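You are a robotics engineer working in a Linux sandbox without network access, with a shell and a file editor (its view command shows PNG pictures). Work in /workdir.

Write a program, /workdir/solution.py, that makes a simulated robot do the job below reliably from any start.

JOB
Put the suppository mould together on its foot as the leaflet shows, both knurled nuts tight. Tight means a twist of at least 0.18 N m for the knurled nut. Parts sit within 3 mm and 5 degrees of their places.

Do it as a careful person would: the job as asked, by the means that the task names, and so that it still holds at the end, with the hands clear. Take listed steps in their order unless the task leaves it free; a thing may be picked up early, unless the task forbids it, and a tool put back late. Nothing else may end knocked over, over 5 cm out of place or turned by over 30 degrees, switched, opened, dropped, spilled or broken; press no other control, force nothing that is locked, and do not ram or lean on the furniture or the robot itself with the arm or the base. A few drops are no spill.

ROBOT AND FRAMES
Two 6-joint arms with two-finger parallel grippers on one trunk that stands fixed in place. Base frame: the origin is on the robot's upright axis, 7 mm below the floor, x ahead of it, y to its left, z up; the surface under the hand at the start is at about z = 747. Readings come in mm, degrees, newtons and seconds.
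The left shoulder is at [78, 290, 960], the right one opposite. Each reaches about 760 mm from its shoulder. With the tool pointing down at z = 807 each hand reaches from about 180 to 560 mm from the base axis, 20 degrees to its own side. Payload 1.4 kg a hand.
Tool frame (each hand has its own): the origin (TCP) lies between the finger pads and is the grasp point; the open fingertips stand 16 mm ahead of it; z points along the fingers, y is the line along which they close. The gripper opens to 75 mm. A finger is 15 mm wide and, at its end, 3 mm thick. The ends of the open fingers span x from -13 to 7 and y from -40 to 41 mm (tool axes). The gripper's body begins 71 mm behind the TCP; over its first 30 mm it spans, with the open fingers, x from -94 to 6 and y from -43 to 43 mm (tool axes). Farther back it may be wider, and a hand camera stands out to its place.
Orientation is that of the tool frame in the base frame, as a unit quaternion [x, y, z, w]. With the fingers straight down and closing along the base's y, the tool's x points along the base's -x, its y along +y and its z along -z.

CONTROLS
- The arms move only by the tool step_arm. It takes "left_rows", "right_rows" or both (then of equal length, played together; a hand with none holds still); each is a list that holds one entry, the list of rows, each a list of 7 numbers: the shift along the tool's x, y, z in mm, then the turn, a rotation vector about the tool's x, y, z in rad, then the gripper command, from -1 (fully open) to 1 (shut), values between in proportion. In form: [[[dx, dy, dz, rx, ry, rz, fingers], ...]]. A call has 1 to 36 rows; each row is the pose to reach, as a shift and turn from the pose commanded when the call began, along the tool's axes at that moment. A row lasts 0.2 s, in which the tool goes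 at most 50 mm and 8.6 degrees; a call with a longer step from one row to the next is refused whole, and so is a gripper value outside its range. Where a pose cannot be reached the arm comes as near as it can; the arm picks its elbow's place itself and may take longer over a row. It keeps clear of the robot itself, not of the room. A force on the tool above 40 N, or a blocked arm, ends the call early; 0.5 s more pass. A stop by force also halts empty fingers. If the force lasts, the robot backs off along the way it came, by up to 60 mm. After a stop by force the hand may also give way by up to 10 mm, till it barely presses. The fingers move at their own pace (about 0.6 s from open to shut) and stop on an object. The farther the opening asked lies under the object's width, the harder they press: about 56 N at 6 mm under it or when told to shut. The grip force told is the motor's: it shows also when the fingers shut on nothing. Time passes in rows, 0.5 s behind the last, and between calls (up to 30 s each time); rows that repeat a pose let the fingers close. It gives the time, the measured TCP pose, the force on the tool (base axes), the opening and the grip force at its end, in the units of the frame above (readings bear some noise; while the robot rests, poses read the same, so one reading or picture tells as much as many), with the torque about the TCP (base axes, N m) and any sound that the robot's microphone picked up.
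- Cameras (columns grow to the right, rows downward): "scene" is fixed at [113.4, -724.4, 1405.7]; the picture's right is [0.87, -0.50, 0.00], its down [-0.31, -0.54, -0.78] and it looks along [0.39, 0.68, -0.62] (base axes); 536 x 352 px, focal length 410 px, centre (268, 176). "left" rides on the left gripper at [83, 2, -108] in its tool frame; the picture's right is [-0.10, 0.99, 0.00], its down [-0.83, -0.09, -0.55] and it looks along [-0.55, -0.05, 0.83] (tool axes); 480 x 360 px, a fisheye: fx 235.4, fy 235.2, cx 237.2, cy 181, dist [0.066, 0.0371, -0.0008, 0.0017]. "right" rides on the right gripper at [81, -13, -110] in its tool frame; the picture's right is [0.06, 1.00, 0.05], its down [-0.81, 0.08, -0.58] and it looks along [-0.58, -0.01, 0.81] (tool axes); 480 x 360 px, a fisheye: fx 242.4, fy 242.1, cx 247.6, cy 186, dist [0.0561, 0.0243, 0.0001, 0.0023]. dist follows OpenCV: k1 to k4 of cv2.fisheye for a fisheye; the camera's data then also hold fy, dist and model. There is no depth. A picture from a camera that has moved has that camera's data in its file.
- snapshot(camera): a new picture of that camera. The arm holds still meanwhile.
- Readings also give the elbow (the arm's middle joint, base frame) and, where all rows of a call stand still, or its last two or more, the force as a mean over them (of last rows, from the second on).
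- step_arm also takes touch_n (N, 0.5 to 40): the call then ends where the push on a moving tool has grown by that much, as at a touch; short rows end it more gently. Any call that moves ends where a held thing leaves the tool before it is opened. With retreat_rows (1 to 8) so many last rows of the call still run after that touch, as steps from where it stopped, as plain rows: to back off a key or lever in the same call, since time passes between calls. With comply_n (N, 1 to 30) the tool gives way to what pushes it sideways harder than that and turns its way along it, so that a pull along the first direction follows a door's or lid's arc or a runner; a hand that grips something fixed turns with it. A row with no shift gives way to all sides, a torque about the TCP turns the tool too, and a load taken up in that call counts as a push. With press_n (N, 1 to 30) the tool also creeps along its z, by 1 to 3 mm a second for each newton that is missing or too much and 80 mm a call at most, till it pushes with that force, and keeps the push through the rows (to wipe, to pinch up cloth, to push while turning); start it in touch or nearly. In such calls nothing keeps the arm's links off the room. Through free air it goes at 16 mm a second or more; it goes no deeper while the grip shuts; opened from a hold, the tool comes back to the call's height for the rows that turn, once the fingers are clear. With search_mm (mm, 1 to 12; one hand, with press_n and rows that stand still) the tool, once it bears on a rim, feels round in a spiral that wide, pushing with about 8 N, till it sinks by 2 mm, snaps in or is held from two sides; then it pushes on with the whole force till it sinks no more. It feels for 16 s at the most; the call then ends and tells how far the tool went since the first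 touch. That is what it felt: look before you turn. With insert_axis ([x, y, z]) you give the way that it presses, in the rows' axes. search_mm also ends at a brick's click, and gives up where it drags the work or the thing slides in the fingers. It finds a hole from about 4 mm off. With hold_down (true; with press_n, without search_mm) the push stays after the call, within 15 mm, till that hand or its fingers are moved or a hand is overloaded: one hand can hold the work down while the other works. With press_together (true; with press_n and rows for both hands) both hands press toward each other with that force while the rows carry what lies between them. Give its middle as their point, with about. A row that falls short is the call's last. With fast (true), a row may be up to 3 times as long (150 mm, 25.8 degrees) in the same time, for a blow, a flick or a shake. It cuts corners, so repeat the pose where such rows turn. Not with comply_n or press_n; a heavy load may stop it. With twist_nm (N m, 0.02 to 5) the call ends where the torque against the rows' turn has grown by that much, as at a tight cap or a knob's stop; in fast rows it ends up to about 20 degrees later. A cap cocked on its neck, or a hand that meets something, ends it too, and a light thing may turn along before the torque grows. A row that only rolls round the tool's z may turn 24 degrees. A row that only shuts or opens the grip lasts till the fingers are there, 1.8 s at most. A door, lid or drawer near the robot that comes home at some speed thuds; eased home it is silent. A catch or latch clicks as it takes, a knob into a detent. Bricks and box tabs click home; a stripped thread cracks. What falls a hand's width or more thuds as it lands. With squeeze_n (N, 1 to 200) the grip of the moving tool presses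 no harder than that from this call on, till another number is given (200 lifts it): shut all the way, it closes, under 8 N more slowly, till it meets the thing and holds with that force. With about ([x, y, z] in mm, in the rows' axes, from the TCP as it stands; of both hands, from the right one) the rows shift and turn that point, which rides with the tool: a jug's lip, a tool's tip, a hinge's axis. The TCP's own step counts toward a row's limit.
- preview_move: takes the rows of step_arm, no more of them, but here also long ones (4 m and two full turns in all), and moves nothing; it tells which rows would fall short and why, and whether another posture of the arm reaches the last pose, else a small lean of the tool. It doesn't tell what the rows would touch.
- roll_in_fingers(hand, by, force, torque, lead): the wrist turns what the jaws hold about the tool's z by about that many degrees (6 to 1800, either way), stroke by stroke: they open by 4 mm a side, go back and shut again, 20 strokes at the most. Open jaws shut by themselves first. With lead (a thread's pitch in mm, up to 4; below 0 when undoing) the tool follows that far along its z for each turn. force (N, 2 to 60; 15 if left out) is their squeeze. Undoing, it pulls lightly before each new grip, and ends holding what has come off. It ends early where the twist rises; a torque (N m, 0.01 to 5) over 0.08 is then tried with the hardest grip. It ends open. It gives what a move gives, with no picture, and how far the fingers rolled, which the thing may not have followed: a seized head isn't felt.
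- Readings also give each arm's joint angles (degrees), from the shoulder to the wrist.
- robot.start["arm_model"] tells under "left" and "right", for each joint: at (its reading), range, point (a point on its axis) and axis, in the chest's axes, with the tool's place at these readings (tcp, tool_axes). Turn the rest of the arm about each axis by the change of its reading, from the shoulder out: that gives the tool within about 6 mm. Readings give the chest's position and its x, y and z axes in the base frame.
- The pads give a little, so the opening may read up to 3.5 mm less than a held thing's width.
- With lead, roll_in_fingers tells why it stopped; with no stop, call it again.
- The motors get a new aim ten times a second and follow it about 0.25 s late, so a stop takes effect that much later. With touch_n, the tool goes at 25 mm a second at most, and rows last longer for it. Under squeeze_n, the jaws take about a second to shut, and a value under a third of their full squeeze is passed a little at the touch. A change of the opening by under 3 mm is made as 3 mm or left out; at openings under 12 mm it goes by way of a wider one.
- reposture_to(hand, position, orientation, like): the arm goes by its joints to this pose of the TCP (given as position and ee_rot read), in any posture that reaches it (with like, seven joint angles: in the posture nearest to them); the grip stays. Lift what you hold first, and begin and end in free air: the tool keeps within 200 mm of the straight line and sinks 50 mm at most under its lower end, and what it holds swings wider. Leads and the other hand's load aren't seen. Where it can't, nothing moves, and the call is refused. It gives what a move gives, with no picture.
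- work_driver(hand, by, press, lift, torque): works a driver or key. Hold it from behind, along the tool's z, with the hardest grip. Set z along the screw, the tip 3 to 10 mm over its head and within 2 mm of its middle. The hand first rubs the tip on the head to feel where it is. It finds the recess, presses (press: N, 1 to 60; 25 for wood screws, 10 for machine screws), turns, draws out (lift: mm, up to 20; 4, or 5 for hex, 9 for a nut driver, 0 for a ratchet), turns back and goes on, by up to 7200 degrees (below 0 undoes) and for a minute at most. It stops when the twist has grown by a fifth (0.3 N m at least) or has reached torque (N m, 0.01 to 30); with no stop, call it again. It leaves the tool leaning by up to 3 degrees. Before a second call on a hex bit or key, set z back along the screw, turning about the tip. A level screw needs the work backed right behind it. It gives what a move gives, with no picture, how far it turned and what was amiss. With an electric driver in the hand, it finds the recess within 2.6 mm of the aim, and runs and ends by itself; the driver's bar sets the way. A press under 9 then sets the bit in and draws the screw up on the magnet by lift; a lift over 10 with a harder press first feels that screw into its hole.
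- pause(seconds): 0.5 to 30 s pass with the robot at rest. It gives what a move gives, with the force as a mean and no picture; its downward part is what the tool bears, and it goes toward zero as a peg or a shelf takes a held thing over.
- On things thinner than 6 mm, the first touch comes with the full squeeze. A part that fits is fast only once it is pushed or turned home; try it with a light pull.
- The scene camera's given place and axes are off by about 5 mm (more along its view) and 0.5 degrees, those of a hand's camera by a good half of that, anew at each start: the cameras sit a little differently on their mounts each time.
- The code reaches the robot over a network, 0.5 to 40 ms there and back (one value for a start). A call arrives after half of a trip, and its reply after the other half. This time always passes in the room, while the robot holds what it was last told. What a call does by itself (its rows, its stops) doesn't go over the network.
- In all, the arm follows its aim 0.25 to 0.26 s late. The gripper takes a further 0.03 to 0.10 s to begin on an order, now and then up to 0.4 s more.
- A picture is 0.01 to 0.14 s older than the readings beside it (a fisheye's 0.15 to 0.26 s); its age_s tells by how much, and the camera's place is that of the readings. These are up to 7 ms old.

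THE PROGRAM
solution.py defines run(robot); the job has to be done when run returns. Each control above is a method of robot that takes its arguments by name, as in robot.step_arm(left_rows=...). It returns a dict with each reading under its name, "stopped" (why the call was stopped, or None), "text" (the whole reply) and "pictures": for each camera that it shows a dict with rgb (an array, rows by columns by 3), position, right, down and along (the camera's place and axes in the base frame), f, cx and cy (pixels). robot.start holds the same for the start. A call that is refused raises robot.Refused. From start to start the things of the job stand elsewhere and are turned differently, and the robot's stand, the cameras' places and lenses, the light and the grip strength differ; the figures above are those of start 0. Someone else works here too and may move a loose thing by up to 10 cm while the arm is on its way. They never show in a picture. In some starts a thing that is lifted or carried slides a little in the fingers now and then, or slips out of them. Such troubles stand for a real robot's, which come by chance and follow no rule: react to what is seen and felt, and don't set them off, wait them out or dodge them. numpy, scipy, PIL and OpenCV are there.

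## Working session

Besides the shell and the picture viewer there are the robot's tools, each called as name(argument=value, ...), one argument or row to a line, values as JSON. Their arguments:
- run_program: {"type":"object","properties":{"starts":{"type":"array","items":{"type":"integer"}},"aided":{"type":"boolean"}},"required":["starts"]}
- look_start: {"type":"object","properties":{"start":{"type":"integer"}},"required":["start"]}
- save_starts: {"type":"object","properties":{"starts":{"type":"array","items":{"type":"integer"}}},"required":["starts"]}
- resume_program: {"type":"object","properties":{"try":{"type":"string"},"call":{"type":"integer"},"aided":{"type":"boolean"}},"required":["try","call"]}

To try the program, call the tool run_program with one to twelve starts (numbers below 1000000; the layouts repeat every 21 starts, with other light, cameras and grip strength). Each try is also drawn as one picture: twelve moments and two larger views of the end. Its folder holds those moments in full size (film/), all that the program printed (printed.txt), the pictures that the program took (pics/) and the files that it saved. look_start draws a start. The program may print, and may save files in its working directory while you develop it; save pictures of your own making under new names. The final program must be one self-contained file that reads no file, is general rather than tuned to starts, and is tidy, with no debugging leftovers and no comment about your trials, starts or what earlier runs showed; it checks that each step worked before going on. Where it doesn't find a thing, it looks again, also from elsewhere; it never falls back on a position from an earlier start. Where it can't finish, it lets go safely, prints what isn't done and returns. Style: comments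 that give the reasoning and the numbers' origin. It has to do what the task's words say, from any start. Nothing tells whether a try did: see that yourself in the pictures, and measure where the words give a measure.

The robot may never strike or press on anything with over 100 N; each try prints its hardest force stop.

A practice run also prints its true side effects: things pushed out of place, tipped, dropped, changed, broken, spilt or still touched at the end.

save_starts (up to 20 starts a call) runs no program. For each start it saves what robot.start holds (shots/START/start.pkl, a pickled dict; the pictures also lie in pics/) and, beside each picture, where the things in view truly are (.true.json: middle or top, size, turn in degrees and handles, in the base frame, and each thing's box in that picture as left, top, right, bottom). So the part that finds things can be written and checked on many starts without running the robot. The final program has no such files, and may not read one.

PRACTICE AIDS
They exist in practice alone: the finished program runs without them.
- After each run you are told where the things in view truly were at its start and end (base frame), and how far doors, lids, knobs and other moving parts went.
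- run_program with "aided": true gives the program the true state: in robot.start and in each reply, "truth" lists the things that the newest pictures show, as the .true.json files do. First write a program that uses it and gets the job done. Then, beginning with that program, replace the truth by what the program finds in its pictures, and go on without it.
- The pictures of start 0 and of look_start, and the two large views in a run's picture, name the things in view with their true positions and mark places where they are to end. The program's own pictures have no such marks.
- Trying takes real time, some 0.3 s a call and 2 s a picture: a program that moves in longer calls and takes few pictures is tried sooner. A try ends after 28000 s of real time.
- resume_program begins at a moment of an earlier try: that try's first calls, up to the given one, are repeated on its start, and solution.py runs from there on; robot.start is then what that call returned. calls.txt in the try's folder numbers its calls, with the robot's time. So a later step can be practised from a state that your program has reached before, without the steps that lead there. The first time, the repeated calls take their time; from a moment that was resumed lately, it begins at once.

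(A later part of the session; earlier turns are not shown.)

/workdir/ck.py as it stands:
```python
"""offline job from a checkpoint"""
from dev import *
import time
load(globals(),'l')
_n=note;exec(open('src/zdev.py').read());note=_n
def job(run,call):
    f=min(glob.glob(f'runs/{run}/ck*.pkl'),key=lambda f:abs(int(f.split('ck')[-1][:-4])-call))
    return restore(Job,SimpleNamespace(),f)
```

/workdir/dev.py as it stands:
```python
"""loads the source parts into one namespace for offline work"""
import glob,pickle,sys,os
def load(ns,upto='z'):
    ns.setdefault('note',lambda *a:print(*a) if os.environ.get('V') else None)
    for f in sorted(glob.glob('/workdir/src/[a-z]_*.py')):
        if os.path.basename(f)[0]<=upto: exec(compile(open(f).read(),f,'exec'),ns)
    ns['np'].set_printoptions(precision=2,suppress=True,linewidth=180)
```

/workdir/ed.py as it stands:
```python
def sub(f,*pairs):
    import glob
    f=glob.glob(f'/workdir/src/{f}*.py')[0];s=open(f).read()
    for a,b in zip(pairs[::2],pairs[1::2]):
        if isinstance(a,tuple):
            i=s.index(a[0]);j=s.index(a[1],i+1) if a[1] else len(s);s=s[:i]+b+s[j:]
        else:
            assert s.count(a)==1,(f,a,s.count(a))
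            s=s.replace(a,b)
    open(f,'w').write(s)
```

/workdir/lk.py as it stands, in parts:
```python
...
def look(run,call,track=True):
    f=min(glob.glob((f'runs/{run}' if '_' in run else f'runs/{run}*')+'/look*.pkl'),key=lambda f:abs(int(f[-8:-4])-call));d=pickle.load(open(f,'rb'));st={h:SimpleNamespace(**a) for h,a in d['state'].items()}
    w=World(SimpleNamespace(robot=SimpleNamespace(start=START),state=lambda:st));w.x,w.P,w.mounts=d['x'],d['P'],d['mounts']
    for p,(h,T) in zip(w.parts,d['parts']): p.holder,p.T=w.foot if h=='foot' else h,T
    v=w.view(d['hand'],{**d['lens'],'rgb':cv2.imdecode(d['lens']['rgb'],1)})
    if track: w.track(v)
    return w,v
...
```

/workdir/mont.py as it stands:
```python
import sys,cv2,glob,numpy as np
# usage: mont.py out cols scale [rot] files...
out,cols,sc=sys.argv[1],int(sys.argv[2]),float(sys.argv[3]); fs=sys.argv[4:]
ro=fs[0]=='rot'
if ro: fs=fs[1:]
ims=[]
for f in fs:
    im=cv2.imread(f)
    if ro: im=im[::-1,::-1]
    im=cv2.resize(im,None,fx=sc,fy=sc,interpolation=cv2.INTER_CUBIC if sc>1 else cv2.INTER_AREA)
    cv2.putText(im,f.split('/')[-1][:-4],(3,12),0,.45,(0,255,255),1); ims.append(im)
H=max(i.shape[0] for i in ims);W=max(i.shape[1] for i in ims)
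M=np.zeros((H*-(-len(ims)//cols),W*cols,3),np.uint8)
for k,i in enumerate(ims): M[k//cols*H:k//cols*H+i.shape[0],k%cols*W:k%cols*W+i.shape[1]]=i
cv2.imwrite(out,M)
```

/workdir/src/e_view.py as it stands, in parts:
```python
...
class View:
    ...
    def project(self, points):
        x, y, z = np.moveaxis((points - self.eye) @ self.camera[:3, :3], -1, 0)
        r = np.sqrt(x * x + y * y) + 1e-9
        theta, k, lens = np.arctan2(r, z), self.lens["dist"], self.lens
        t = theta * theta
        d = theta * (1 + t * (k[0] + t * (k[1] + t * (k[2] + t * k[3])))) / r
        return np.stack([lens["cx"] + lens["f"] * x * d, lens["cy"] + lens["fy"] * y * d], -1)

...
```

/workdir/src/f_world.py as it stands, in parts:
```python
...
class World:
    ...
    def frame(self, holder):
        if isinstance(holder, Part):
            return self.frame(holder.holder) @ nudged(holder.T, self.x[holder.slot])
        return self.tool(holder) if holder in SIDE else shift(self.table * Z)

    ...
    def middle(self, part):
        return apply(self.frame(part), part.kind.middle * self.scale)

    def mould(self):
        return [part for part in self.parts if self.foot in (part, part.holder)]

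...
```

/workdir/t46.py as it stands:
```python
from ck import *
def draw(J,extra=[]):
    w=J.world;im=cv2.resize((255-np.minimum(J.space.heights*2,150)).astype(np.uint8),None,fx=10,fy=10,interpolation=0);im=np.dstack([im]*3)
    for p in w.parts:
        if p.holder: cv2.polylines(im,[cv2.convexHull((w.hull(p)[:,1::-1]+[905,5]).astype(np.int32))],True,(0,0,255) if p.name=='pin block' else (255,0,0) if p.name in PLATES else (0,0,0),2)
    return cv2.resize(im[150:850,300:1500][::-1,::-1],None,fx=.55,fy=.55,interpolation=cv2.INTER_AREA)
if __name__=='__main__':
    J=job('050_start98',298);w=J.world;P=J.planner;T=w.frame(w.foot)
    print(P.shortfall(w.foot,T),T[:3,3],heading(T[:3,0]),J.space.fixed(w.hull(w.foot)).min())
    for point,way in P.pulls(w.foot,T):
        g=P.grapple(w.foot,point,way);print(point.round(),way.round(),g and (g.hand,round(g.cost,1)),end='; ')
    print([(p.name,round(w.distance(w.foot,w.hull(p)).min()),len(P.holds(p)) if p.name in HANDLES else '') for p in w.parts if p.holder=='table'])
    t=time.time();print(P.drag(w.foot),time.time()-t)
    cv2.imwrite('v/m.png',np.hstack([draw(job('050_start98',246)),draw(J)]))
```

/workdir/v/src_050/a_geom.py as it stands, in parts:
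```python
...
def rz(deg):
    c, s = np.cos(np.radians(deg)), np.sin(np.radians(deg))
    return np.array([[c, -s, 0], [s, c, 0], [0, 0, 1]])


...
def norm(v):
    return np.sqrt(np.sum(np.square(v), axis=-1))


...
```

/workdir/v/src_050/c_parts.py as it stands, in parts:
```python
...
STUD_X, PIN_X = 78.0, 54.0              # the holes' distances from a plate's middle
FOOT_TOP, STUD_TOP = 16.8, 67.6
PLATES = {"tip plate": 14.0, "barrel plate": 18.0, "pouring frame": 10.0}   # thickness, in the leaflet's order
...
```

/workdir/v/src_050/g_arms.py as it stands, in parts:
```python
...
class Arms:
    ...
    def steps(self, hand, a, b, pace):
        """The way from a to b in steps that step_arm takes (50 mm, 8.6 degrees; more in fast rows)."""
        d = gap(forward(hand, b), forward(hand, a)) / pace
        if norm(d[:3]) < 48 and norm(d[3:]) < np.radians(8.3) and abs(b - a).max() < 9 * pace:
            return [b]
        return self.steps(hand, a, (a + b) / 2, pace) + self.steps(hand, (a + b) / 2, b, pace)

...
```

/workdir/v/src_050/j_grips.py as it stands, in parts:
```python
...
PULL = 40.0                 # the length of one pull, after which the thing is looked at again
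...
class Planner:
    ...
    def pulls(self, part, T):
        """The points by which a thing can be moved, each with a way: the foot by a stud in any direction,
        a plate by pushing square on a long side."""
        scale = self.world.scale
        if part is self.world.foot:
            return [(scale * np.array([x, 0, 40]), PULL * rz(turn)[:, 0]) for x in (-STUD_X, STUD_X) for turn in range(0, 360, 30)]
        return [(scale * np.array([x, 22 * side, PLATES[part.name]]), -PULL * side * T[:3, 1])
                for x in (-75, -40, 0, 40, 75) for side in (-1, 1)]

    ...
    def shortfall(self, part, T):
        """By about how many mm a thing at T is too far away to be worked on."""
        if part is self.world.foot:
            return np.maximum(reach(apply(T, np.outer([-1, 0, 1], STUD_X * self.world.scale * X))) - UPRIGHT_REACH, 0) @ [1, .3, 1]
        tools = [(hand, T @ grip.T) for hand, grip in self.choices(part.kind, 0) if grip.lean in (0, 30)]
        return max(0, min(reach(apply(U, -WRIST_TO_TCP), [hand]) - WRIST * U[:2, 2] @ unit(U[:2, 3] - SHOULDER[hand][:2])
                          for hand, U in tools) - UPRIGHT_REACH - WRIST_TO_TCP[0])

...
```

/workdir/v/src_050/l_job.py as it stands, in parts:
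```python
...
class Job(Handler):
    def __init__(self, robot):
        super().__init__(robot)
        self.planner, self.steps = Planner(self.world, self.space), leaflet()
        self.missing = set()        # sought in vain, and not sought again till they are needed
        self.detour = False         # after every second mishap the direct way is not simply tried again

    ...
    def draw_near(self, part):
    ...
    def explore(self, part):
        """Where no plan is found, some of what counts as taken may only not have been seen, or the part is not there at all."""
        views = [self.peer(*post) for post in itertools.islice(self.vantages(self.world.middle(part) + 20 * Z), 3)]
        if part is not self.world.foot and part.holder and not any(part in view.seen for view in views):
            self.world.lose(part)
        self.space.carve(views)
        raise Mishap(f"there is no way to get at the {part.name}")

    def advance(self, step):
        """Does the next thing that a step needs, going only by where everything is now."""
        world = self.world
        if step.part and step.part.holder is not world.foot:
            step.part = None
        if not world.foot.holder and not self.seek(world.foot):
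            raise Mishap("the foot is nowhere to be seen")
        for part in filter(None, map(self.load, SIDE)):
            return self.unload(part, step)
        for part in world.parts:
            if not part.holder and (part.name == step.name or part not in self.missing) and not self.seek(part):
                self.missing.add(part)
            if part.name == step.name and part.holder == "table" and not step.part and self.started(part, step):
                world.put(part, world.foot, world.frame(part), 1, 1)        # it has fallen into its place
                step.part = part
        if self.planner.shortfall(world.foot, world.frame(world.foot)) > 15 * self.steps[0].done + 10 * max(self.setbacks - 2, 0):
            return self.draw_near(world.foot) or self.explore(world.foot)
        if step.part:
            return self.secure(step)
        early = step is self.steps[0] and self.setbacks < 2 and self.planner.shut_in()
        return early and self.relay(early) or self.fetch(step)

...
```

View /workdir/v/m.png

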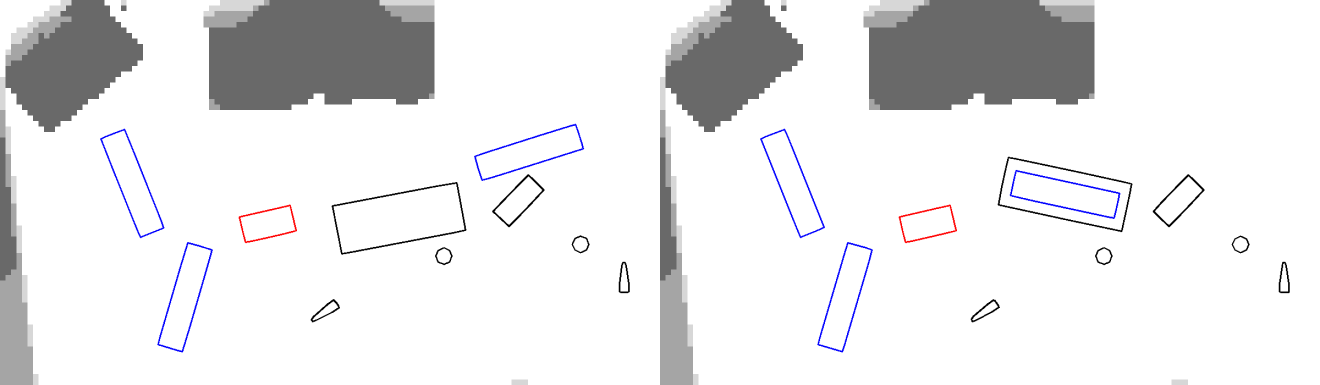

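```bash
cd /workdir && export OMP_NUM_THREADS=1 OPENBLAS_NUM_THREADS=1 && grep -l "mould is not where" runs/*/notes.txt | while read f; do echo $f $(grep -B12 "mould is not where" $f | grep " fit " | cut -d' ' -f3- | tr '\n' ','); done; cat src/c_parts.py | sed -n 1,30p; cat src/x10.py; cat build.py; cat dry2.py | head -80
```

```text
runs/044_start77/notes.txt tip plate,
runs/050_start98/notes.txt tip plate,
# The kit at its nominal size, measured in close pictures. All of it may be a few percent larger or
# smaller by one common factor, which is estimated along with the poses.
STUD_X, PIN_X = 78.0, 54.0              # the holes' distances from a plate's middle
FOOT_TOP, STUD_TOP = 16.8, 67.6
PLATES = {"tip plate": 14.0, "barrel plate": 18.0, "pouring frame": 10.0}   # thickness, in the leaflet's order
*PLATE_LEVELS, STACK_TOP = FOOT_TOP + np.cumsum([0, *PLATES.values()])
PIN_SHAFT, PIN_LENGTH = 38.0, 51.5
NUT_HUB, NUT_HEIGHT = 16.8, 29.0
LID_PLUG, LID_HEIGHT = 6.0, 26.0
# In newtons, from how far the arm sags under them.
WEIGHTS = {"tip plate": 2.9, "barrel plate": 3.0, "pouring frame": 1.6, "nut": .8, "guide pin": .3, "lid": .2}


def standing(shape, R):
    """The pose in which a shape, turned by R, stands on the plane z = 0."""
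    return pose(R, -Z * (shape.hull() @ R[2]).min())


class Kind:
    """A sort of part: its shape, points of known colour, and the ways in which it can lie (the usual one first)."""

    def __init__(self, name, shape, probes, ways, count=1):
        self.name, self.shape, self.count = name, shape, count
        self.probes = {colour: np.array(list(points), float) for colour, points in probes.items()}
        self.ways = [way if way.shape == (4, 4) else standing(shape, way) for way in ways]
        self.hull = shape.hull()
        self.middle = (self.hull.min(0) + self.hull.max(0)) / 2 * Z
        self.round, self.radius = not shape.boxes, norm(self.hull).max()

    def way(self, T):
# practice: lets parts fall near the mould
_hover = Job.hover
def hover(self, part, step, put):
    w, hand = self.world, put.hand
    rng = np.random.default_rng(int(w.table * 1e6))
    if not getattr(step, "dropped", 0) and rng.random() < (.25 if part.name in PLATES else .5):
        T = shift((step.mouth * w.scale + 25) * Z) @ put.T @ put.grip.T
        stops = self.route(hand, self.arms.q(hand), self.posture(hand, T))
        path = np.vstack([np.linspace(u, v, 2 + int(norm(v - u))) for u, v in zip(stops, stops[1:])])
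        near = [q for q in path if (abs(apply(inv(w.frame(w.foot)) @ w.tool(hand, q) @ part.T, part.kind.middle)[:2]) < [125, 60]).all()]
        self.travel(hand, near[rng.integers(len(near))])
        at = apply(inv(w.frame(w.foot)), w.middle(part))
        self.fingers(hand, min(75, part.grip.width + 25)); self.fingers(hand, 0)
        truth = self.robot.snapshot(camera=hand).get("truth", []) + self.robot.snapshot(camera="scene").get("truth", [])
        foot = next((t for t in truth if "foot" in t["name"]), None)
        note("DROP", part.name, at.round(), foot and {(*(w.foot.T[:3, :3].T @ (np.array(t["centre"]) - foot["centre"]) + [0, 0, 34]).round().tolist(), t["tilt"]) for t in truth if part.name in t["name"]})
        step.dropped = True
        raise Mishap("practice drop")
    step.dropped = True
    return _hover(self, part, step, put)
Job.hover = hover
PATIENCE = 8
"""build.py [final | experiment.py] [checkpoint]"""
import glob,sys,os,re
src=''.join(open(f).read() for f in sorted(glob.glob('/workdir/src/[a-z]_*.py')))
a=sys.argv[1:]
if a[:1]==['final']:
    src=''.join(l for l in src.splitlines(True) if not l.rstrip().endswith('#DEV'))
    src=re.sub(r'\n{4,}','\n\n\n',src)
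else:
    src+=open('/workdir/src/zdev.py').read()
    src+=f'\nRESUME = {os.path.abspath(a[1]) if a[1:] else None!r}\n'+open(f'/workdir/src/{a[0]}.py').read()
compile(src,'s','exec');open('/workdir/solution.py','w').write(src)
"""the real step logic with mocked motions and random disturbances: dry2.py seed layouts"""
from dev import *
import time,os
load(globals(),'l')
LOG=[]
def note(*a):
    if a[0]=='MISHAP': LOG.append('!'+a[1].replace('there is no ','no ').replace('the ',''))
def checkpoint(*a): pass
class Dry(Job):
    def __init__(s,st,seed):
        d=pickle.load(open(f'v/w{st}.pkl','rb'));super().__init__(SimpleNamespace(start=d['start'],Refused=KeyError));w=s.world;w.x,w.P=d['x'],d['P']
        s.r=np.random.default_rng([st,seed]);w.x[0]=s.r.uniform(.96,1.04)
        for p,(h,T) in zip(w.parts,d['parts']):
            p.holder,p.T=h,T
            if p.name=='nut': p.T=shift(T[:3,3]*[1,1,0])
        # the parts swap places from start to start
        pl=w.parts[1:4];Ts=[p.T for p in pl]
        for p,i in zip(pl,s.r.permutation(3)): p.T=Ts[i]
        for p in w.parts: w.lay(p,shift(s.r.normal(0,3,3))@w.frame(p),1,1)
        s.space.heights=np.minimum(s.space.heights,d['heights']);s.space.carve([]);s.when=s.r.integers(0,9,2);s.n=0
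    def scatter(s,p,centre,far,turn):
        w=s.world
        for _ in range(200):
            m=w.middle(p);T=shift((centre-m+rz(s.r.uniform(0,360))[:,0]*s.r.uniform(.4,1)*far)*[1,1,0])@turned_about(rz(s.r.uniform(-turn,turn)),m)@w.frame(p)
            h=w.hull(p,T)
            if h[:,0].min()>165 and s.space.room(h[h[:,0]>190] if (h[:,0]>190).any() else h+30*X,[p])>6 and all(p.kind.shape.distance(apply(inv(T),w.hull(o))).min()>5 for o in w.parts if o is not p):
                w.lay(p,T,1,1);return
    def pick(s,p,take):
        w=s.world;s.n+=1
        if s.n-1==s.when[0]: s.scatter(p,w.middle(p),100,20);raise Mishap('moved%s'%w.middle(p)[:2].round())
        if s.n-1==s.when[1]: s.scatter(p,w.middle(p)+s.r.random()*(w.middle(w.foot)-w.middle(p)),120 if p.kind.round else 70,180);raise Mishap('slip%s'%w.middle(p)[:2].round())
        w.state[take.hand].q=w.posture(take.hand,w.frame(p)@take.grip.T);w.put(p,take.hand,w.frame(p),1,1);p.grip=take.grip
    def set_down(s,p,put): s.world.lay(p,put.T,1,1);LOG.append(f'R{p.name[:3]}')
    def fit(s,p,step,put): s.world.put(p,s.world.foot,put.T,1,1);step.part,step.done=p,True;LOG.append(p.name[0].upper())
    def pull(s,p,d):
        w=s.world;S=dragged(p.kind,w.frame(p),d.point,d.way*s.r.uniform(.82,1.05)+s.r.normal(0,3)*np.cross(Z,unit(d.way)));e=s.r.normal(0,2 if p is w.foot else 4)
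        for i,T in enumerate(S):
            w.lay(p,turned_about(rz(e*(i+1)/4),apply(T,d.point))@T,1,1);s.gap=min(s.gap,w.distance(p,w.hull(w.parts[4])*[1,1,0]+(w.table+7)*Z).min());s.fix=min(s.fix,s.space.fixed(w.hull(p)).min())
        LOG.append(p.name[0])
    gap=fix=99
    def recover(s,step): pass
    def explore(s,p): s.setbacks+=3;raise Mishap('no way '+p.name+str(s.world.middle(p)[:2].round()))
def dry(st,seed):
    J=Dry(st,seed);LOG.clear()
    try:
        for step in J.steps[:int(os.environ.get('N',9))]: J.accomplish(step)
    except Mishap: LOG.append('FAILED')
    return J
if __name__=='__main__':
  for seed in map(int,sys.argv[1].split(',')):
    for st in map(int,sys.argv[2:] or range(21)):
        t=time.time();J=dry(st,seed);print(seed,st,f'{time.time()-t:.0f}s gap {J.gap:.0f} fix {J.fix:.0f}',''.join(l if len(l)==1 or 'no' in l or l=='FAILED' else l[0].lower() for l in LOG),flush=True)
```

```bash
cd /workdir && export OMP_NUM_THREADS=1 OPENBLAS_NUM_THREADS=1 && python3 - <<'E'
from ed import sub
sub('j_','''            return [(scale * np.array([x, 0, 40]), PULL * rz(turn)[:, 0]) for x in (-STUD_X, STUD_X) for turn in range(0, 360, 30)]
''','''            z = min(FOOT_TOP + 23 + sum(PLATES.get(p.name, 0) for p in self.world.mould()), STUD_TOP + 4)    # clear of the plates
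            return [(scale * np.array([x, 0, z]), PULL * rz(turn)[:, 0]) for x in (-STUD_X, STUD_X) for turn in range(0, 360, 30)]
''')
sub('l_','''        if self.planner.shortfall(world.foot, world.frame(world.foot)) > 15 * self.steps[0].done + 10 * max(self.setbacks - 2, 0):
            return self.draw_near(world.foot) or self.explore(world.foot)
''','''        bearable = self.leniency + 15 * self.steps[0].done + 10 * max(self.setbacks - 2, 0)
        if self.planner.shortfall(world.foot, world.frame(world.foot)) > bearable:
            if self.draw_near(world.foot):
                return None
            self.leniency = 2 * self.leniency + 20
            return self.explore(world.foot)
''','''        self.detour = False ''','''        self.leniency = 0           # grows while no way is found to draw the foot near, till it is worked on where it is
        self.detour = False ''')
E
python3 t46.py | tail -1 | cut -c1-600; python3 build.py x0 runs/050_start98/ck298.pkl; grep -n "^29[6-9]\|^30[01]" runs/050_start98/calls.txt | cut -c1-100
```

```text
       [ 390.51,  -36.75,  755.29]])) 3.090981960296631
296:296 874.0 s step_arm
297:297 877.8 s step_arm
298:298 877.8 s snapshot
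299:299 885.5 s step_arm
300:300 885.5 s snapshot
301:301 890.5 s step_arm
```

resume_program(
  try="050_start98",
  call=298,
)

```text
start 98: the program ran to its end; ended at 2209 s after 471 calls; force stops 0; side effects: none; picture: runs/052_start98/film.png
truly, at the start (base frame, mm): tip plate middle [687.0, -373.0, 744.0], turned -91.0 degrees; barrel plate middle [316.0, 254.0, 746.0], turned -17.0 degrees; pouring frame middle [523.0, 347.0, 742.0], turned -159.0 degrees; guide pin middle [288.0, 3.0, 744.0], turned 35.0 degrees; guide pin middle [491.0, -229.0, 744.0], turned -38.0 degrees; dust lid middle [486.0, -351.0, 750.0], turned -44.0 degrees; knurled nut middle [469.0, -151.0, 752.0], turned -145.0 degrees; knurled nut middle [387.0, -215.0, 752.0], turned -132.0 degrees; pin block middle [447.0, 103.0, 755.0], turned -77.0 degrees; mould foot middle [567.0, -41.0, 772.0], turned -93.0 degrees
truly, at the end (base frame, mm): tip plate middle [460.0, -140.0, 762.0], turned 100.0 degrees; barrel plate middle [460.0, -141.0, 779.0], turned -80.0 degrees; pouring frame middle [460.0, -140.0, 793.0], turned 100.0 degrees; guide pin middle [470.0, -196.0, 786.0], turned 88.0 degrees; guide pin middle [450.0, -85.0, 786.0], turned 51.0 degrees; dust lid middle [459.0, -141.0, 806.0], turned -80.0 degrees; knurled nut middle [446.0, -60.0, 813.0], turned 135.0 degrees; knurled nut middle [474.0, -220.0, 813.0], turned -39.0 degrees; mould foot middle [460.0, -140.0, 772.0], turned -80.0 degrees; pin block middle [447.0, 103.0, 755.0], turned -77.0 degrees
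The mould is together and both nuts are tight.
2473 0
```

```bash
cd /workdir; grep -v "settle\|lower" runs/052_start98/notes.txt | head -50 | cut -c1-160; cp -r src v/src_052; python3 build.py final; python3 -m pyflakes solution.py 2>&1 | head; wc solution.py; grep -n "note(\|DEV\|RESUME\|pickle\|open(" solution.py; awk 'length>135' solution.py | wc -l; sed -n 1,60p solution.py
```

```text
298 [692] CHECKPOINT barrel plate
298 pull right foot [81.66  0.   56.33] [-34.64  20.     0.  ] lean 0.03 0
301   look r 
303   look r 
307   haul [-4.91  4.36 -1.  ] [-5.31  2.14 -0.  ]
308   haul [-5.44  4.57 -1.  ] [-5.45  2.33  0.  ]
309   haul [-5.98  4.81 -1.  ] [-8.26  4.59  0.  ]
310   haul [-6.81  5.26 -1.  ] [-2.7   4.37  0.  ]
314   look r !pin :0.85/0.1/1.2
314   moved [-31.94  15.63   0.  ] surprise [ 0.48 -3.65  0.  ]
314 [743] CHECKPOINT barrel plate
314 pull right foot [81.67  0.   56.33] [-34.64 -20.     0.  ] lean 0.02 0
316   look r 
318   look r !pin :0.96/0.1/1.7
322   haul [-5.27 -5.37 -1.  ] [-7.69 -5.44  0.  ]
323   haul [-6.04 -5.91 -1.  ] [ 5.48 -8.61  0.  ]
324   haul [-5.49 -6.77 -1.  ] [  0.86 -13.38   0.  ]
325   haul [-5.4  -8.11 -1.  ] [  4.75 -12.78   0.  ]
329   look r 
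329   moved [-39.39  -7.22   0.  ] surprise [-0.96  0.49  0.04]
329 [789] CHECKPOINT barrel plate
329 pick left barrel plate 0 0 way 0
332   look l barr:1.00/1.0/1.3
335   look l barr:1.00/1.0/1.2
340   shut 45.50 46.20
341   look l barr:1.00/0.7/1.0
341   in hand [ 0.21  0.01 -0.24] [-0.12  0.03 -0.09]
343   look l barr:1.00/0.7/0.3
343 set down barrel plate [340.    60.   737.88]
345   look l barr:1.00/0.7/0.2 pin :0.95/0.8/1.2 !guid:0.51/0.3/0.9
351   look l barr:1.00/1.0/2.1 pin :0.95/0.9/1.8 guid:0.83/0.6/1.1
351 [853] CHECKPOINT barrel plate
351 pick right barrel plate 0 0 way 0
354   look r !tip :0.27/0.0/0.4 barr:1.00/0.9/0.8 guid:0.86/1.0/0.7
356   look r foot:0.96/0.2/0.5 !tip :0.25/0.0/0.4 barr:1.00/0.9/2.2 guid:0.88/1.0/0.9
359   shut 45.50 46.20
360   look r foot:0.98/0.1/0.9 barr:1.00/0.7/1.2 pin :0.80/0.7/2.5 guid:0.90/1.0/1.9
360   in hand [0.68 0.15 2.49] [-0.2   0.24  0.12]
362   look r barr:1.00/0.7/0.5 guid:0.85/0.9/0.6
362 fit barrel plate
364   look r barr:0.97/0.7/0.3
366   look r tip :1.00/0.3/1.2 barr:0.99/0.7/0.4 nut:0.97/0.4/2.0
369   look r foot:1.00/0.3/2.0 barr:0.97/0.7/0.3 nut:0.96/1.0/1.3
372   look r foot:1.00/0.3/1.3 barr:1.00/0.7/0.4 nut:0.98/1.0/1.0
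372   engage 0 [0. 0.] [  0.89   0.65 -12.26] 0.75
378   look r barr:1.00/0.7/1.0
378   seated [ 0.06  0.46 -0.28] True
378 [960] CHECKPOINT pouring frame
378 pick left pouring frame 36 0 way 0
381   look l pour:1.00/0.9/1.6
python3.13: No module named pyflakes
  2293  15916 123516 solution.py
1
"""Puts the suppository mould together: three plates, two guide pins, two knurled nuts and the lid.

The arms' readings are millimetres and degrees off, so everything is measured with the hand cameras:
models of the parts are laid on the edges in each picture, and one filter keeps the parts' poses
together with the arms' errors. The foot is first drawn to where a hand can stand upright over both
studs. Each step then goes by where the parts are now, so one that is moved, slides in the fingers
or falls is found again and taken anew.
"""
import functools
import heapq
import itertools
from types import SimpleNamespace

import cv2
import numpy as np
from scipy import ndimage
from scipy.linalg import block_diag
from scipy.spatial.transform import Rotation

# ----------------------------------------------------------------------------------------------
# Poses (4 x 4 matrices, mm and degrees) and the arms' kinematics
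# ----------------------------------------------------------------------------------------------

X, Y, Z = np.eye(3)
DOWN = np.diag([-1.0, 1.0, -1.0])       # fingers straight down, closing along the base's y
SIDE = {"left": 1.0, "right": -1.0}


def rot(vector):
    return Rotation.from_rotvec(vector).as_matrix()


def rotvec(R):
    return Rotation.from_matrix(R).as_rotvec()


def rx(deg):
    c, s = np.cos(np.radians(deg)), np.sin(np.radians(deg))
    return np.array([[1, 0, 0], [0, c, -s], [0, s, c]])


def ry(deg):
    c, s = np.cos(np.radians(deg)), np.sin(np.radians(deg))
    return np.array([[c, 0, s], [0, 1, 0], [-s, 0, c]])


def rz(deg):
    c, s = np.cos(np.radians(deg)), np.sin(np.radians(deg))
    return np.array([[c, -s, 0], [s, c, 0], [0, 0, 1]])


def pose(R=np.eye(3), p=(0, 0, 0)):
    T = np.eye(4)
    T[:3, :3], T[:3, 3] = R, p
    return T


def shift(v):
    return pose(p=v)
```

```bash
cd /workdir && ls runs/052_start98/pics/*.png | sed -n '1,3p'; python3 mont.py v/m.png 3 .95 rot runs/050_start98/pics/248_right.png $(ls runs/052_start98/pics/*.png | grep -E "/(332|381|351)_") shots/200/pics/000_left.png shots/203/pics/000_right.png
```

```text
runs/052_start98/pics/344_right.png
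runs/052_start98/pics/348_right.png
runs/052_start98/pics/350_right.png[ WARN:0@0.008] global loadsave.cpp:275 findDecoder imread_('runs/050_start98/pics/248_right.png'): can't open/read file: check file path/integrity
Traceback (most recent call last):
  File "/workdir/mont.py", line 9, in <module>
    if ro: im=im[::-1,::-1]
              ~~^^^^^^^^^^^
TypeError: 'NoneType' object is not subscriptable
```

View /workdir/v/m.png

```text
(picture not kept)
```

```bash
cd /workdir && export OMP_NUM_THREADS=1 OPENBLAS_NUM_THREADS=1 && cat > t47.py <<'E'
from lk import *
ims=[]
for run,c,i in (('050_start98',231,1),('050_start98',298,1),('052_start98',332,2),('052_start98',354,2),('052_start98',381,3),('050_start98',193,0)):
    w,v=look(run,c,False);m=w.middle(w.parts[i]);k=460/(2*105*v.lens['f']/norm(m-v.eye));p=v.project(m)
    M=np.array([[-k,0,230+k*p[0]],[0,-k,230+k*p[1]]]);ims.append(cv2.warpAffine(np.ascontiguousarray(v.lens['rgb'][...,::-1]),M,(460,460),flags=cv2.INTER_CUBIC))
cv2.imwrite('v/m.png',np.vstack([np.hstack(ims[:3]),np.hstack(ims[3:])]))
E
python3 t47.py; cat leaf.py; ls v/*leaf* 2>/dev/null
```

```text
import cv2,glob,numpy as np,sys
ref=cv2.imread('v/leafref.png')
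if ref is None:
    ref=cv2.warpPerspective(cv2.imread('v/m.png'),cv2.getPerspectiveTransform(np.float32([[60,388],[269,388],[222,548],[50,563]]),np.float32([[0,0],[280,0],[280,210],[0,210]])),(280,210),flags=cv2.INTER_CUBIC);cv2.imwrite('v/leafref.png',ref)
S=cv2.SIFT_create();k0,d0=S.detectAndCompute(ref,None);ims=[]
for R in sorted(sum([glob.glob(f'runs/{a}_start*') for a in sys.argv[1:]],[])):
    best=(0,ref*0)
    for f in sorted(glob.glob(R+'/pics/*.png'))[:45]+sorted(glob.glob(R+'/film/*.png'))[::5]:
        im=cv2.imread(f);k,d=S.detectAndCompute(im,None)
        if d is None or len(k)<10: continue
        g=[a for a,b in cv2.BFMatcher().knnMatch(d0,d,k=2) if a.distance<.75*b.distance]
        if len({m.trainIdx for m in g})<12: continue
        H,i=cv2.findHomography(np.float32([k[m.trainIdx].pt for m in g]),np.float32([k0[m.queryIdx].pt for m in g]),cv2.RANSAC,5)
        if H is not None and i.sum()>best[0]: best=(i.sum(),cv2.warpPerspective(im,H,(280,210),flags=cv2.INTER_CUBIC))
    ims.append(best[1][15:140])
while len(ims)%5: ims.append(ims[0]*0)
cv2.imwrite('v/m.png',np.vstack([np.hstack(ims[i:i+5]) for i in range(0,len(ims),5)]))
v/leafref.png
```

View /workdir/v/m.png

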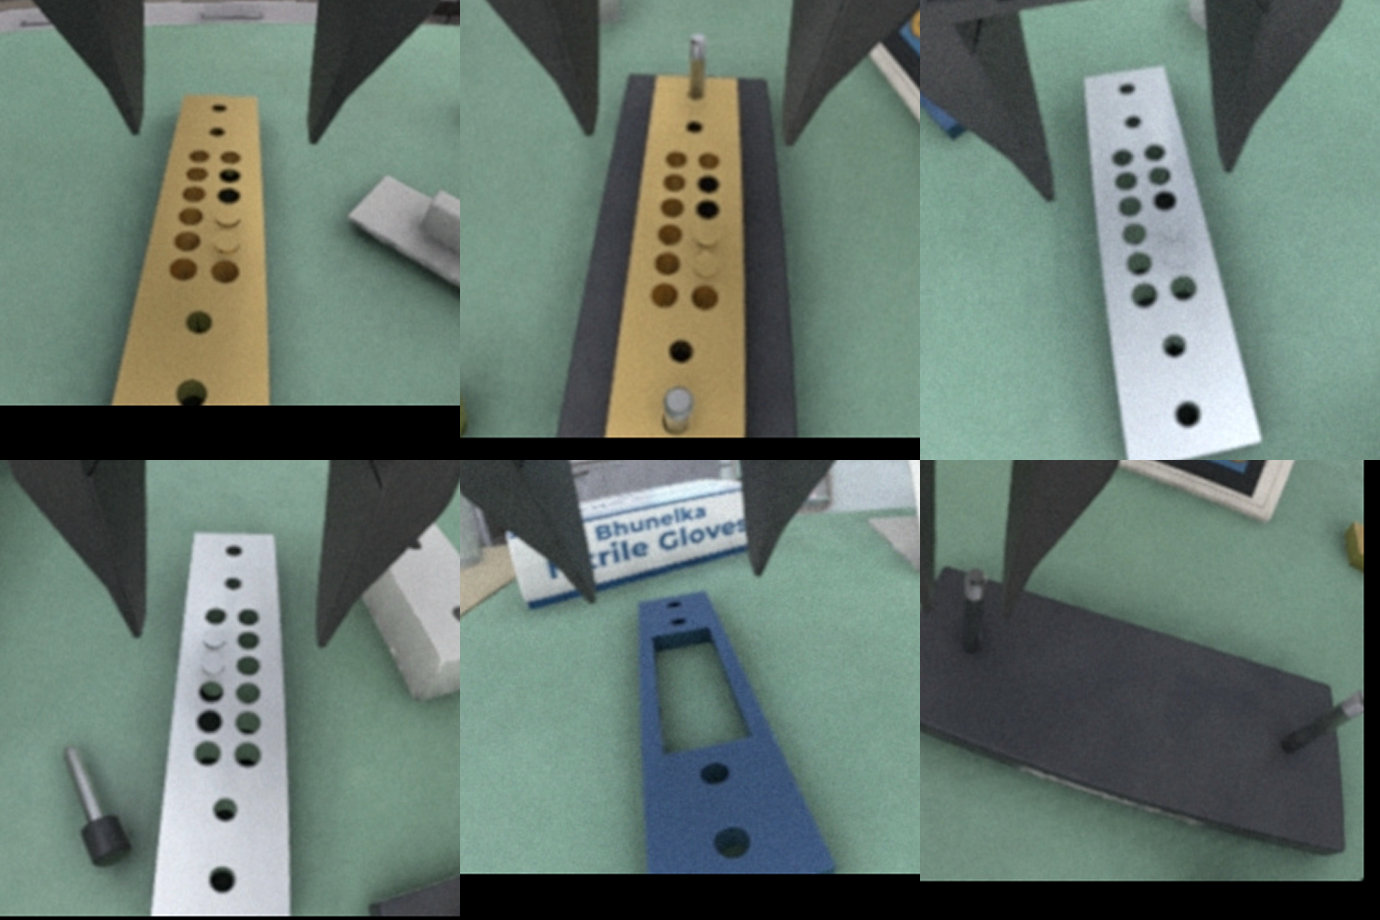

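run_program(
  starts=[1010,1011,1012,1013,1014,1015,1016,1017,1018,1019],
)

```text
start 1010: the program ran to its end; ended at 2038 s after 688 calls; force stops 0; side effects: none; picture: runs/053_start1010/film.png
truly, at the start (base frame, mm): tip plate middle [352.0, 192.0, 742.0], turned -31.0 degrees; barrel plate middle [739.0, -304.0, 744.0], turned 105.0 degrees; pouring frame middle [599.0, 254.0, 740.0], turned -16.0 degrees; guide pin middle [396.0, -5.0, 741.0], turned -101.0 degrees; guide pin middle [513.0, -147.0, 741.0], turned 85.0 degrees; dust lid middle [433.0, -299.0, 748.0], turned 37.0 degrees; knurled nut middle [550.0, 144.0, 750.0], turned -104.0 degrees; knurled nut middle [406.0, -108.0, 750.0], turned -178.0 degrees; pin block middle [480.0, 56.0, 752.0], turned -33.0 degrees
truly, at the end (base frame, mm): tip plate middle [460.0, -221.0, 760.0], turned -102.0 degrees; barrel plate middle [460.0, -221.0, 776.0], turned -102.0 degrees; pouring frame middle [460.0, -222.0, 791.0], turned -102.0 degrees; guide pin middle [448.0, -276.0, 783.0], turned -177.0 degrees; guide pin middle [472.0, -167.0, 783.0], turned 68.0 degrees; dust lid middle [460.0, -222.0, 803.0], turned 78.0 degrees; knurled nut middle [477.0, -142.0, 811.0], turned -16.0 degrees; knurled nut middle [444.0, -301.0, 811.0], turned 119.0 degrees; mould foot middle [460.0, -222.0, 770.0], turned -102.0 degrees
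The mould is together and both nuts are tight.

start 1011: the program ran to its end; ended at 1860 s after 651 calls; force stops 0; side effects: none; picture: runs/053_start1011/film.png
truly, at the start (base frame, mm): tip plate middle [581.0, -332.0, 749.0], turned -10.0 degrees; barrel plate middle [397.0, 227.0, 751.0], turned 131.0 degrees; pouring frame middle [543.0, 275.0, 747.0], turned -74.0 degrees; guide pin middle [572.0, 132.0, 748.0], turned -18.0 degrees; guide pin middle [391.0, 76.0, 748.0], turned 85.0 degrees; dust lid middle [402.0, -150.0, 754.0], turned -25.0 degrees; knurled nut middle [469.0, -256.0, 756.0], turned -59.0 degrees; knurled nut middle [403.0, -99.0, 756.0], turned 115.0 degrees; pin block middle [464.0, 65.0, 785.0], turned 91.0 degrees; mould foot middle [606.0, -40.0, 774.0], turned -119.0 degrees
truly, at the end (base frame, mm): tip plate middle [404.0, -195.0, 765.0], turned 49.0 degrees; barrel plate middle [404.0, -195.0, 780.0], turned -131.0 degrees; pouring frame middle [404.0, -195.0, 794.0], turned -131.0 degrees; guide pin middle [370.0, -234.0, 787.0], turned -7.0 degrees; guide pin middle [438.0, -156.0, 787.0], turned -24.0 degrees; dust lid middle [403.0, -195.0, 806.0], turned -131.0 degrees; knurled nut middle [355.0, -253.0, 813.0], turned 70.0 degrees; knurled nut middle [453.0, -138.0, 813.0], turned 67.0 degrees; mould foot middle [404.0, -195.0, 774.0], turned -131.0 degrees
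The mould is together and both nuts are tight.

start 1012: the program ran to its end; ended at 1856 s after 667 calls; force stops 0; side effects: none; picture: runs/053_start1012/film.png
truly, at the start (base frame, mm): tip plate middle [353.0, 313.0, 749.0], turned -13.0 degrees; barrel plate middle [657.0, -100.0, 751.0], turned 76.0 degrees; pouring frame middle [568.0, 332.0, 747.0], turned -25.0 degrees; guide pin middle [457.0, -174.0, 748.0], turned 108.0 degrees; guide pin middle [331.0, 113.0, 748.0], turned 102.0 degrees; dust lid middle [489.0, -255.0, 755.0], turned -17.0 degrees; knurled nut middle [431.0, -75.0, 756.0], turned -172.0 degrees; knurled nut middle [518.0, -175.0, 756.0], turned 158.0 degrees; pin block middle [439.0, 86.0, 785.0], turned 104.0 degrees; mould foot middle [550.0, 93.0, 774.0], turned -90.0 degrees
truly, at the end (base frame, mm): tip plate middle [495.0, 244.0, 765.0], turned -98.0 degrees; barrel plate middle [495.0, 244.0, 780.0], turned 82.0 degrees; pouring frame middle [495.0, 244.0, 794.0], turned -98.0 degrees; guide pin middle [502.0, 295.0, 787.0], turned 19.0 degrees; guide pin middle [487.0, 193.0, 787.0], turned 88.0 degrees; dust lid middle [494.0, 243.0, 805.0], turned -98.0 degrees; knurled nut middle [483.0, 169.0, 812.0], turned 107.0 degrees; knurled nut middle [505.0, 317.0, 812.0], turned -34.0 degrees; mould foot middle [494.0, 243.0, 774.0], turned -98.0 degrees; pin block middle [439.0, 86.0, 785.0], turned 104.0 degrees
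The mould is together and both nuts are tight.

start 1013: the program ran to its end; ended at 1917 s after 663 calls; force stops 0; side effects: none; picture: runs/053_start1013/film.png
truly, at the start (base frame, mm): tip plate middle [374.0, -189.0, 739.0], turned -170.0 degrees; barrel plate middle [429.0, 267.0, 741.0], turned -88.0 degrees; pouring frame middle [596.0, 181.0, 737.0], turned 94.0 degrees; guide pin middle [348.0, 37.0, 739.0], turned 101.0 degrees; guide pin middle [427.0, -269.0, 739.0], turned 8.0 degrees; dust lid middle [576.0, -303.0, 745.0], turned 112.0 degrees; knurled nut middle [398.0, -38.0, 747.0], turned 133.0 degrees; knurled nut middle [393.0, -111.0, 747.0], turned 148.0 degrees; pin block middle [466.0, -10.0, 778.0], turned 111.0 degrees; mould foot middle [600.0, -100.0, 767.0], turned -71.0 degrees
truly, at the end (base frame, mm): tip plate middle [469.0, -230.0, 757.0], turned -83.0 degrees; barrel plate middle [469.0, -230.0, 773.0], turned -83.0 degrees; pouring frame middle [468.0, -229.0, 787.0], turned 97.0 degrees; guide pin middle [462.0, -175.0, 780.0], turned 38.0 degrees; guide pin middle [476.0, -284.0, 780.0], turned 76.0 degrees; dust lid middle [469.0, -229.0, 800.0], turned 97.0 degrees; knurled nut middle [459.0, -151.0, 807.0], turned 85.0 degrees; knurled nut middle [479.0, -309.0, 807.0], turned 71.0 degrees; mould foot middle [469.0, -230.0, 767.0], turned -83.0 degrees; scrap tray middle [412.0, 795.0, 747.0], turned -81.0 degrees
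The mould is together and both nuts are tight.

start 1014: the program ran to its end; ended at 1791 s after 638 calls; force stops 0; side effects: none; picture: runs/053_start1014/film.png
truly, at the start (base frame, mm): tip plate middle [604.0, 127.0, 751.0], turned 103.0 degrees; barrel plate middle [608.0, -360.0, 753.0], turned 100.0 degrees; pouring frame middle [411.0, 212.0, 750.0], turned -27.0 degrees; guide pin middle [469.0, -138.0, 751.0], turned -162.0 degrees; guide pin middle [435.0, -276.0, 751.0], turned -170.0 degrees; dust lid middle [381.0, -120.0, 757.0], turned 93.0 degrees; knurled nut middle [380.0, -247.0, 759.0], turned -30.0 degrees; knurled nut middle [448.0, -412.0, 759.0], turned -151.0 degrees; pin block middle [443.0, -31.0, 761.0], turned -70.0 degrees; mould foot middle [570.0, -134.0, 777.0], turned -121.0 degrees
truly, at the end (base frame, mm): tip plate middle [441.0, -281.0, 768.0], turned 58.0 degrees; barrel plate middle [441.0, -281.0, 783.0], turned 58.0 degrees; pouring frame middle [441.0, -281.0, 797.0], turned -122.0 degrees; guide pin middle [468.0, -236.0, 790.0], turned 21.0 degrees; guide pin middle [413.0, -325.0, 790.0], turned -177.0 degrees; dust lid middle [442.0, -280.0, 808.0], turned 58.0 degrees; knurled nut middle [402.0, -345.0, 815.0], turned 144.0 degrees; knurled nut middle [481.0, -217.0, 815.0], turned -135.0 degrees; mould foot middle [441.0, -281.0, 777.0], turned -122.0 degrees
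The mould is together and both nuts are tight.

start 1015: the program ran to its end; ended at 2059 s after 721 calls; force stops 0; side effects: none; picture: runs/053_start1015/film.png
truly, at the start (base frame, mm): tip plate middle [428.0, -321.0, 755.0], turned -167.0 degrees; barrel plate middle [402.0, 257.0, 757.0], turned -103.0 degrees; pouring frame middle [569.0, 304.0, 753.0], turned 122.0 degrees; guide pin middle [315.0, -61.0, 754.0], turned -46.0 degrees; guide pin middle [527.0, 225.0, 754.0], turned -134.0 degrees; dust lid middle [427.0, -246.0, 760.0], turned 169.0 degrees; knurled nut middle [601.0, -238.0, 762.0], turned 93.0 degrees; knurled nut middle [459.0, -101.0, 762.0], turned 151.0 degrees; pin block middle [495.0, 85.0, 770.0], turned -111.0 degrees; mould foot middle [569.0, 5.0, 781.0], turned -107.0 degrees
truly, at the end (base frame, mm): tip plate middle [408.0, -160.0, 771.0], turned -124.0 degrees; barrel plate middle [408.0, -160.0, 787.0], turned -124.0 degrees; pouring frame middle [408.0, -160.0, 801.0], turned 56.0 degrees; guide pin middle [378.0, -205.0, 794.0], turned 11.0 degrees; guide pin middle [438.0, -115.0, 794.0], turned -139.0 degrees; dust lid middle [407.0, -160.0, 813.0], turned 56.0 degrees; knurled nut middle [452.0, -96.0, 820.0], turned 129.0 degrees; knurled nut middle [366.0, -224.0, 820.0], turned -70.0 degrees; mould foot middle [409.0, -160.0, 781.0], turned -124.0 degrees
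The mould is together and both nuts are tight.

start 1016: the program ran to its end; ended at 1868 s after 657 calls; force stops 0; side effects: none; picture: runs/053_start1016/film.png
truly, at the start (base frame, mm): tip plate middle [475.0, 134.0, 740.0], turned 178.0 degrees; barrel plate middle [581.0, -443.0, 742.0], turned -63.0 degrees; pouring frame middle [654.0, 65.0, 738.0], turned -89.0 degrees; guide pin middle [325.0, -26.0, 739.0], turned 133.0 degrees; guide pin middle [608.0, -287.0, 739.0], turned -67.0 degrees; dust lid middle [331.0, -315.0, 746.0], turned 158.0 degrees; knurled nut middle [399.0, -152.0, 748.0], turned 31.0 degrees; knurled nut middle [321.0, -81.0, 748.0], turned 129.0 degrees; pin block middle [411.0, 31.0, 750.0], turned -44.0 degrees; mould foot middle [522.0, -133.0, 768.0], turned -104.0 degrees
truly, at the end (base frame, mm): tip plate middle [463.0, -216.0, 758.0], turned -94.0 degrees; barrel plate middle [464.0, -215.0, 775.0], turned 85.0 degrees; pouring frame middle [463.0, -215.0, 789.0], turned -95.0 degrees; guide pin middle [468.0, -158.0, 782.0], turned -15.0 degrees; guide pin middle [459.0, -272.0, 782.0], turned 32.0 degrees; dust lid middle [464.0, -216.0, 802.0], turned -94.0 degrees; knurled nut middle [457.0, -298.0, 810.0], turned -113.0 degrees; knurled nut middle [470.0, -133.0, 810.0], turned 136.0 degrees; mould foot middle [463.0, -215.0, 768.0], turned -95.0 degrees
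The mould is together and both nuts are tight.

start 1017: the program ran to its end; ended at 2611 s after 873 calls; force stops 1, the hardest at 40 N; side effects: none; picture: runs/053_start1017/film.png
truly, at the start (base frame, mm): tip plate middle [431.0, -291.0, 747.0], turned -161.0 degrees; barrel plate middle [513.0, 179.0, 749.0], turned -25.0 degrees; pouring frame middle [566.0, 315.0, 745.0], turned -126.0 degrees; guide pin middle [444.0, -7.0, 746.0], turned -164.0 degrees; guide pin middle [334.0, 75.0, 746.0], turned 19.0 degrees; dust lid middle [595.0, -312.0, 753.0], turned 53.0 degrees; knurled nut middle [440.0, -121.0, 755.0], turned 177.0 degrees; knurled nut middle [382.0, -57.0, 755.0], turned -124.0 degrees; pin block middle [451.0, 67.0, 757.0], turned -102.0 degrees; mould foot middle [568.0, -68.0, 775.0], turned -105.0 degrees
truly, at the end (base frame, mm): tip plate middle [435.0, -211.0, 764.0], turned -112.0 degrees; barrel plate middle [435.0, -211.0, 781.0], turned -112.0 degrees; pouring frame middle [435.0, -211.0, 796.0], turned 68.0 degrees; guide pin middle [414.0, -263.0, 788.0], turned -80.0 degrees; guide pin middle [456.0, -159.0, 788.0], turned 39.0 degrees; dust lid middle [435.0, -212.0, 808.0], turned 68.0 degrees; knurled nut middle [404.0, -287.0, 816.0], turned -78.0 degrees; knurled nut middle [465.0, -136.0, 816.0], turned 147.0 degrees; mould foot middle [435.0, -212.0, 775.0], turned -112.0 degrees
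The mould is together and both nuts are tight.

start 1018: the program ran to its end; ended at 2262 s after 799 calls; force stops 0; side effects: none; picture: runs/053_start1018/film.png
truly, at the start (base frame, mm): tip plate middle [365.0, 239.0, 745.0], turned 13.0 degrees; barrel plate middle [685.0, 47.0, 747.0], turned 100.0 degrees; pouring frame middle [574.0, 356.0, 743.0], turned -82.0 degrees; guide pin middle [543.0, -140.0, 745.0], turned -122.0 degrees; guide pin middle [466.0, 365.0, 745.0], turned -117.0 degrees; dust lid middle [668.0, -164.0, 751.0], turned -70.0 degrees; knurled nut middle [335.0, -61.0, 753.0], turned -62.0 degrees; knurled nut middle [590.0, -207.0, 753.0], turned -55.0 degrees; pin block middle [491.0, 42.0, 761.0], turned -79.0 degrees
truly, at the end (base frame, mm): tip plate middle [444.0, 272.0, 763.0], turned -49.0 degrees; barrel plate middle [443.0, 271.0, 779.0], turned 131.0 degrees; pouring frame middle [443.0, 272.0, 793.0], turned 131.0 degrees; guide pin middle [480.0, 231.0, 786.0], turned 151.0 degrees; guide pin middle [407.0, 313.0, 786.0], turned -69.0 degrees; dust lid middle [443.0, 272.0, 806.0], turned 131.0 degrees; knurled nut middle [497.0, 211.0, 813.0], turned 88.0 degrees; knurled nut middle [391.0, 332.0, 813.0], turned 116.0 degrees; mould foot middle [444.0, 271.0, 773.0], turned -49.0 degrees
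The mould is together and both nuts are tight.

start 1019: the program ran to its end; ended at 1515 s after 528 calls; force stops 0; side effects: none; picture: runs/053_start1019/film.png
truly, at the start (base frame, mm): tip plate middle [444.0, 160.0, 744.0], turned -113.0 degrees; barrel plate middle [509.0, -525.0, 746.0], turned -34.0 degrees; pouring frame middle [570.0, 228.0, 742.0], turned 86.0 degrees; guide pin middle [369.0, 125.0, 744.0], turned -13.0 degrees; guide pin middle [603.0, 54.0, 744.0], turned 170.0 degrees; dust lid middle [483.0, -387.0, 750.0], turned 151.0 degrees; knurled nut middle [310.0, -454.0, 752.0], turned -79.0 degrees; knurled nut middle [410.0, -311.0, 752.0], turned -17.0 degrees; pin block middle [432.0, -72.0, 754.0], turned -93.0 degrees; mould foot middle [528.0, -165.0, 771.0], turned -132.0 degrees
truly, at the end (base frame, mm): tip plate middle [441.0, -235.0, 761.0], turned -134.0 degrees; barrel plate middle [441.0, -236.0, 777.0], turned 46.0 degrees; pouring frame middle [441.0, -236.0, 791.0], turned 46.0 degrees; guide pin middle [403.0, -274.0, 784.0], turned 25.0 degrees; guide pin middle [478.0, -197.0, 784.0], turned 47.0 degrees; dust lid middle [441.0, -235.0, 802.0], turned -134.0 degrees; knurled nut middle [387.0, -291.0, 810.0], turned -105.0 degrees; knurled nut middle [495.0, -180.0, 810.0], turned -4.0 degrees; mould foot middle [441.0, -235.0, 771.0], turned -134.0 degrees
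The mould is together and both nuts are tight.
```

```bash
cd /workdir && cp solution.py v/solution_053.py; ls runs/053_start1017; for r in runs/053_*; do echo $r $(awk 'NF>4' $r/calls.txt | wc -l); awk 'NF>4' $r/calls.txt | cut -c1-170; done; export OMP_NUM_THREADS=1; python3 leaf.py 053
```

```text
calls.txt
film
film.png
pics
printed.txt
solution.py
runs/053_start1010 0
runs/053_start1011 0
runs/053_start1012 0
runs/053_start1013 0
runs/053_start1014 0
runs/053_start1015 0
runs/053_start1016 0
runs/053_start1017 0
runs/053_start1018 0
runs/053_start1019 0
```

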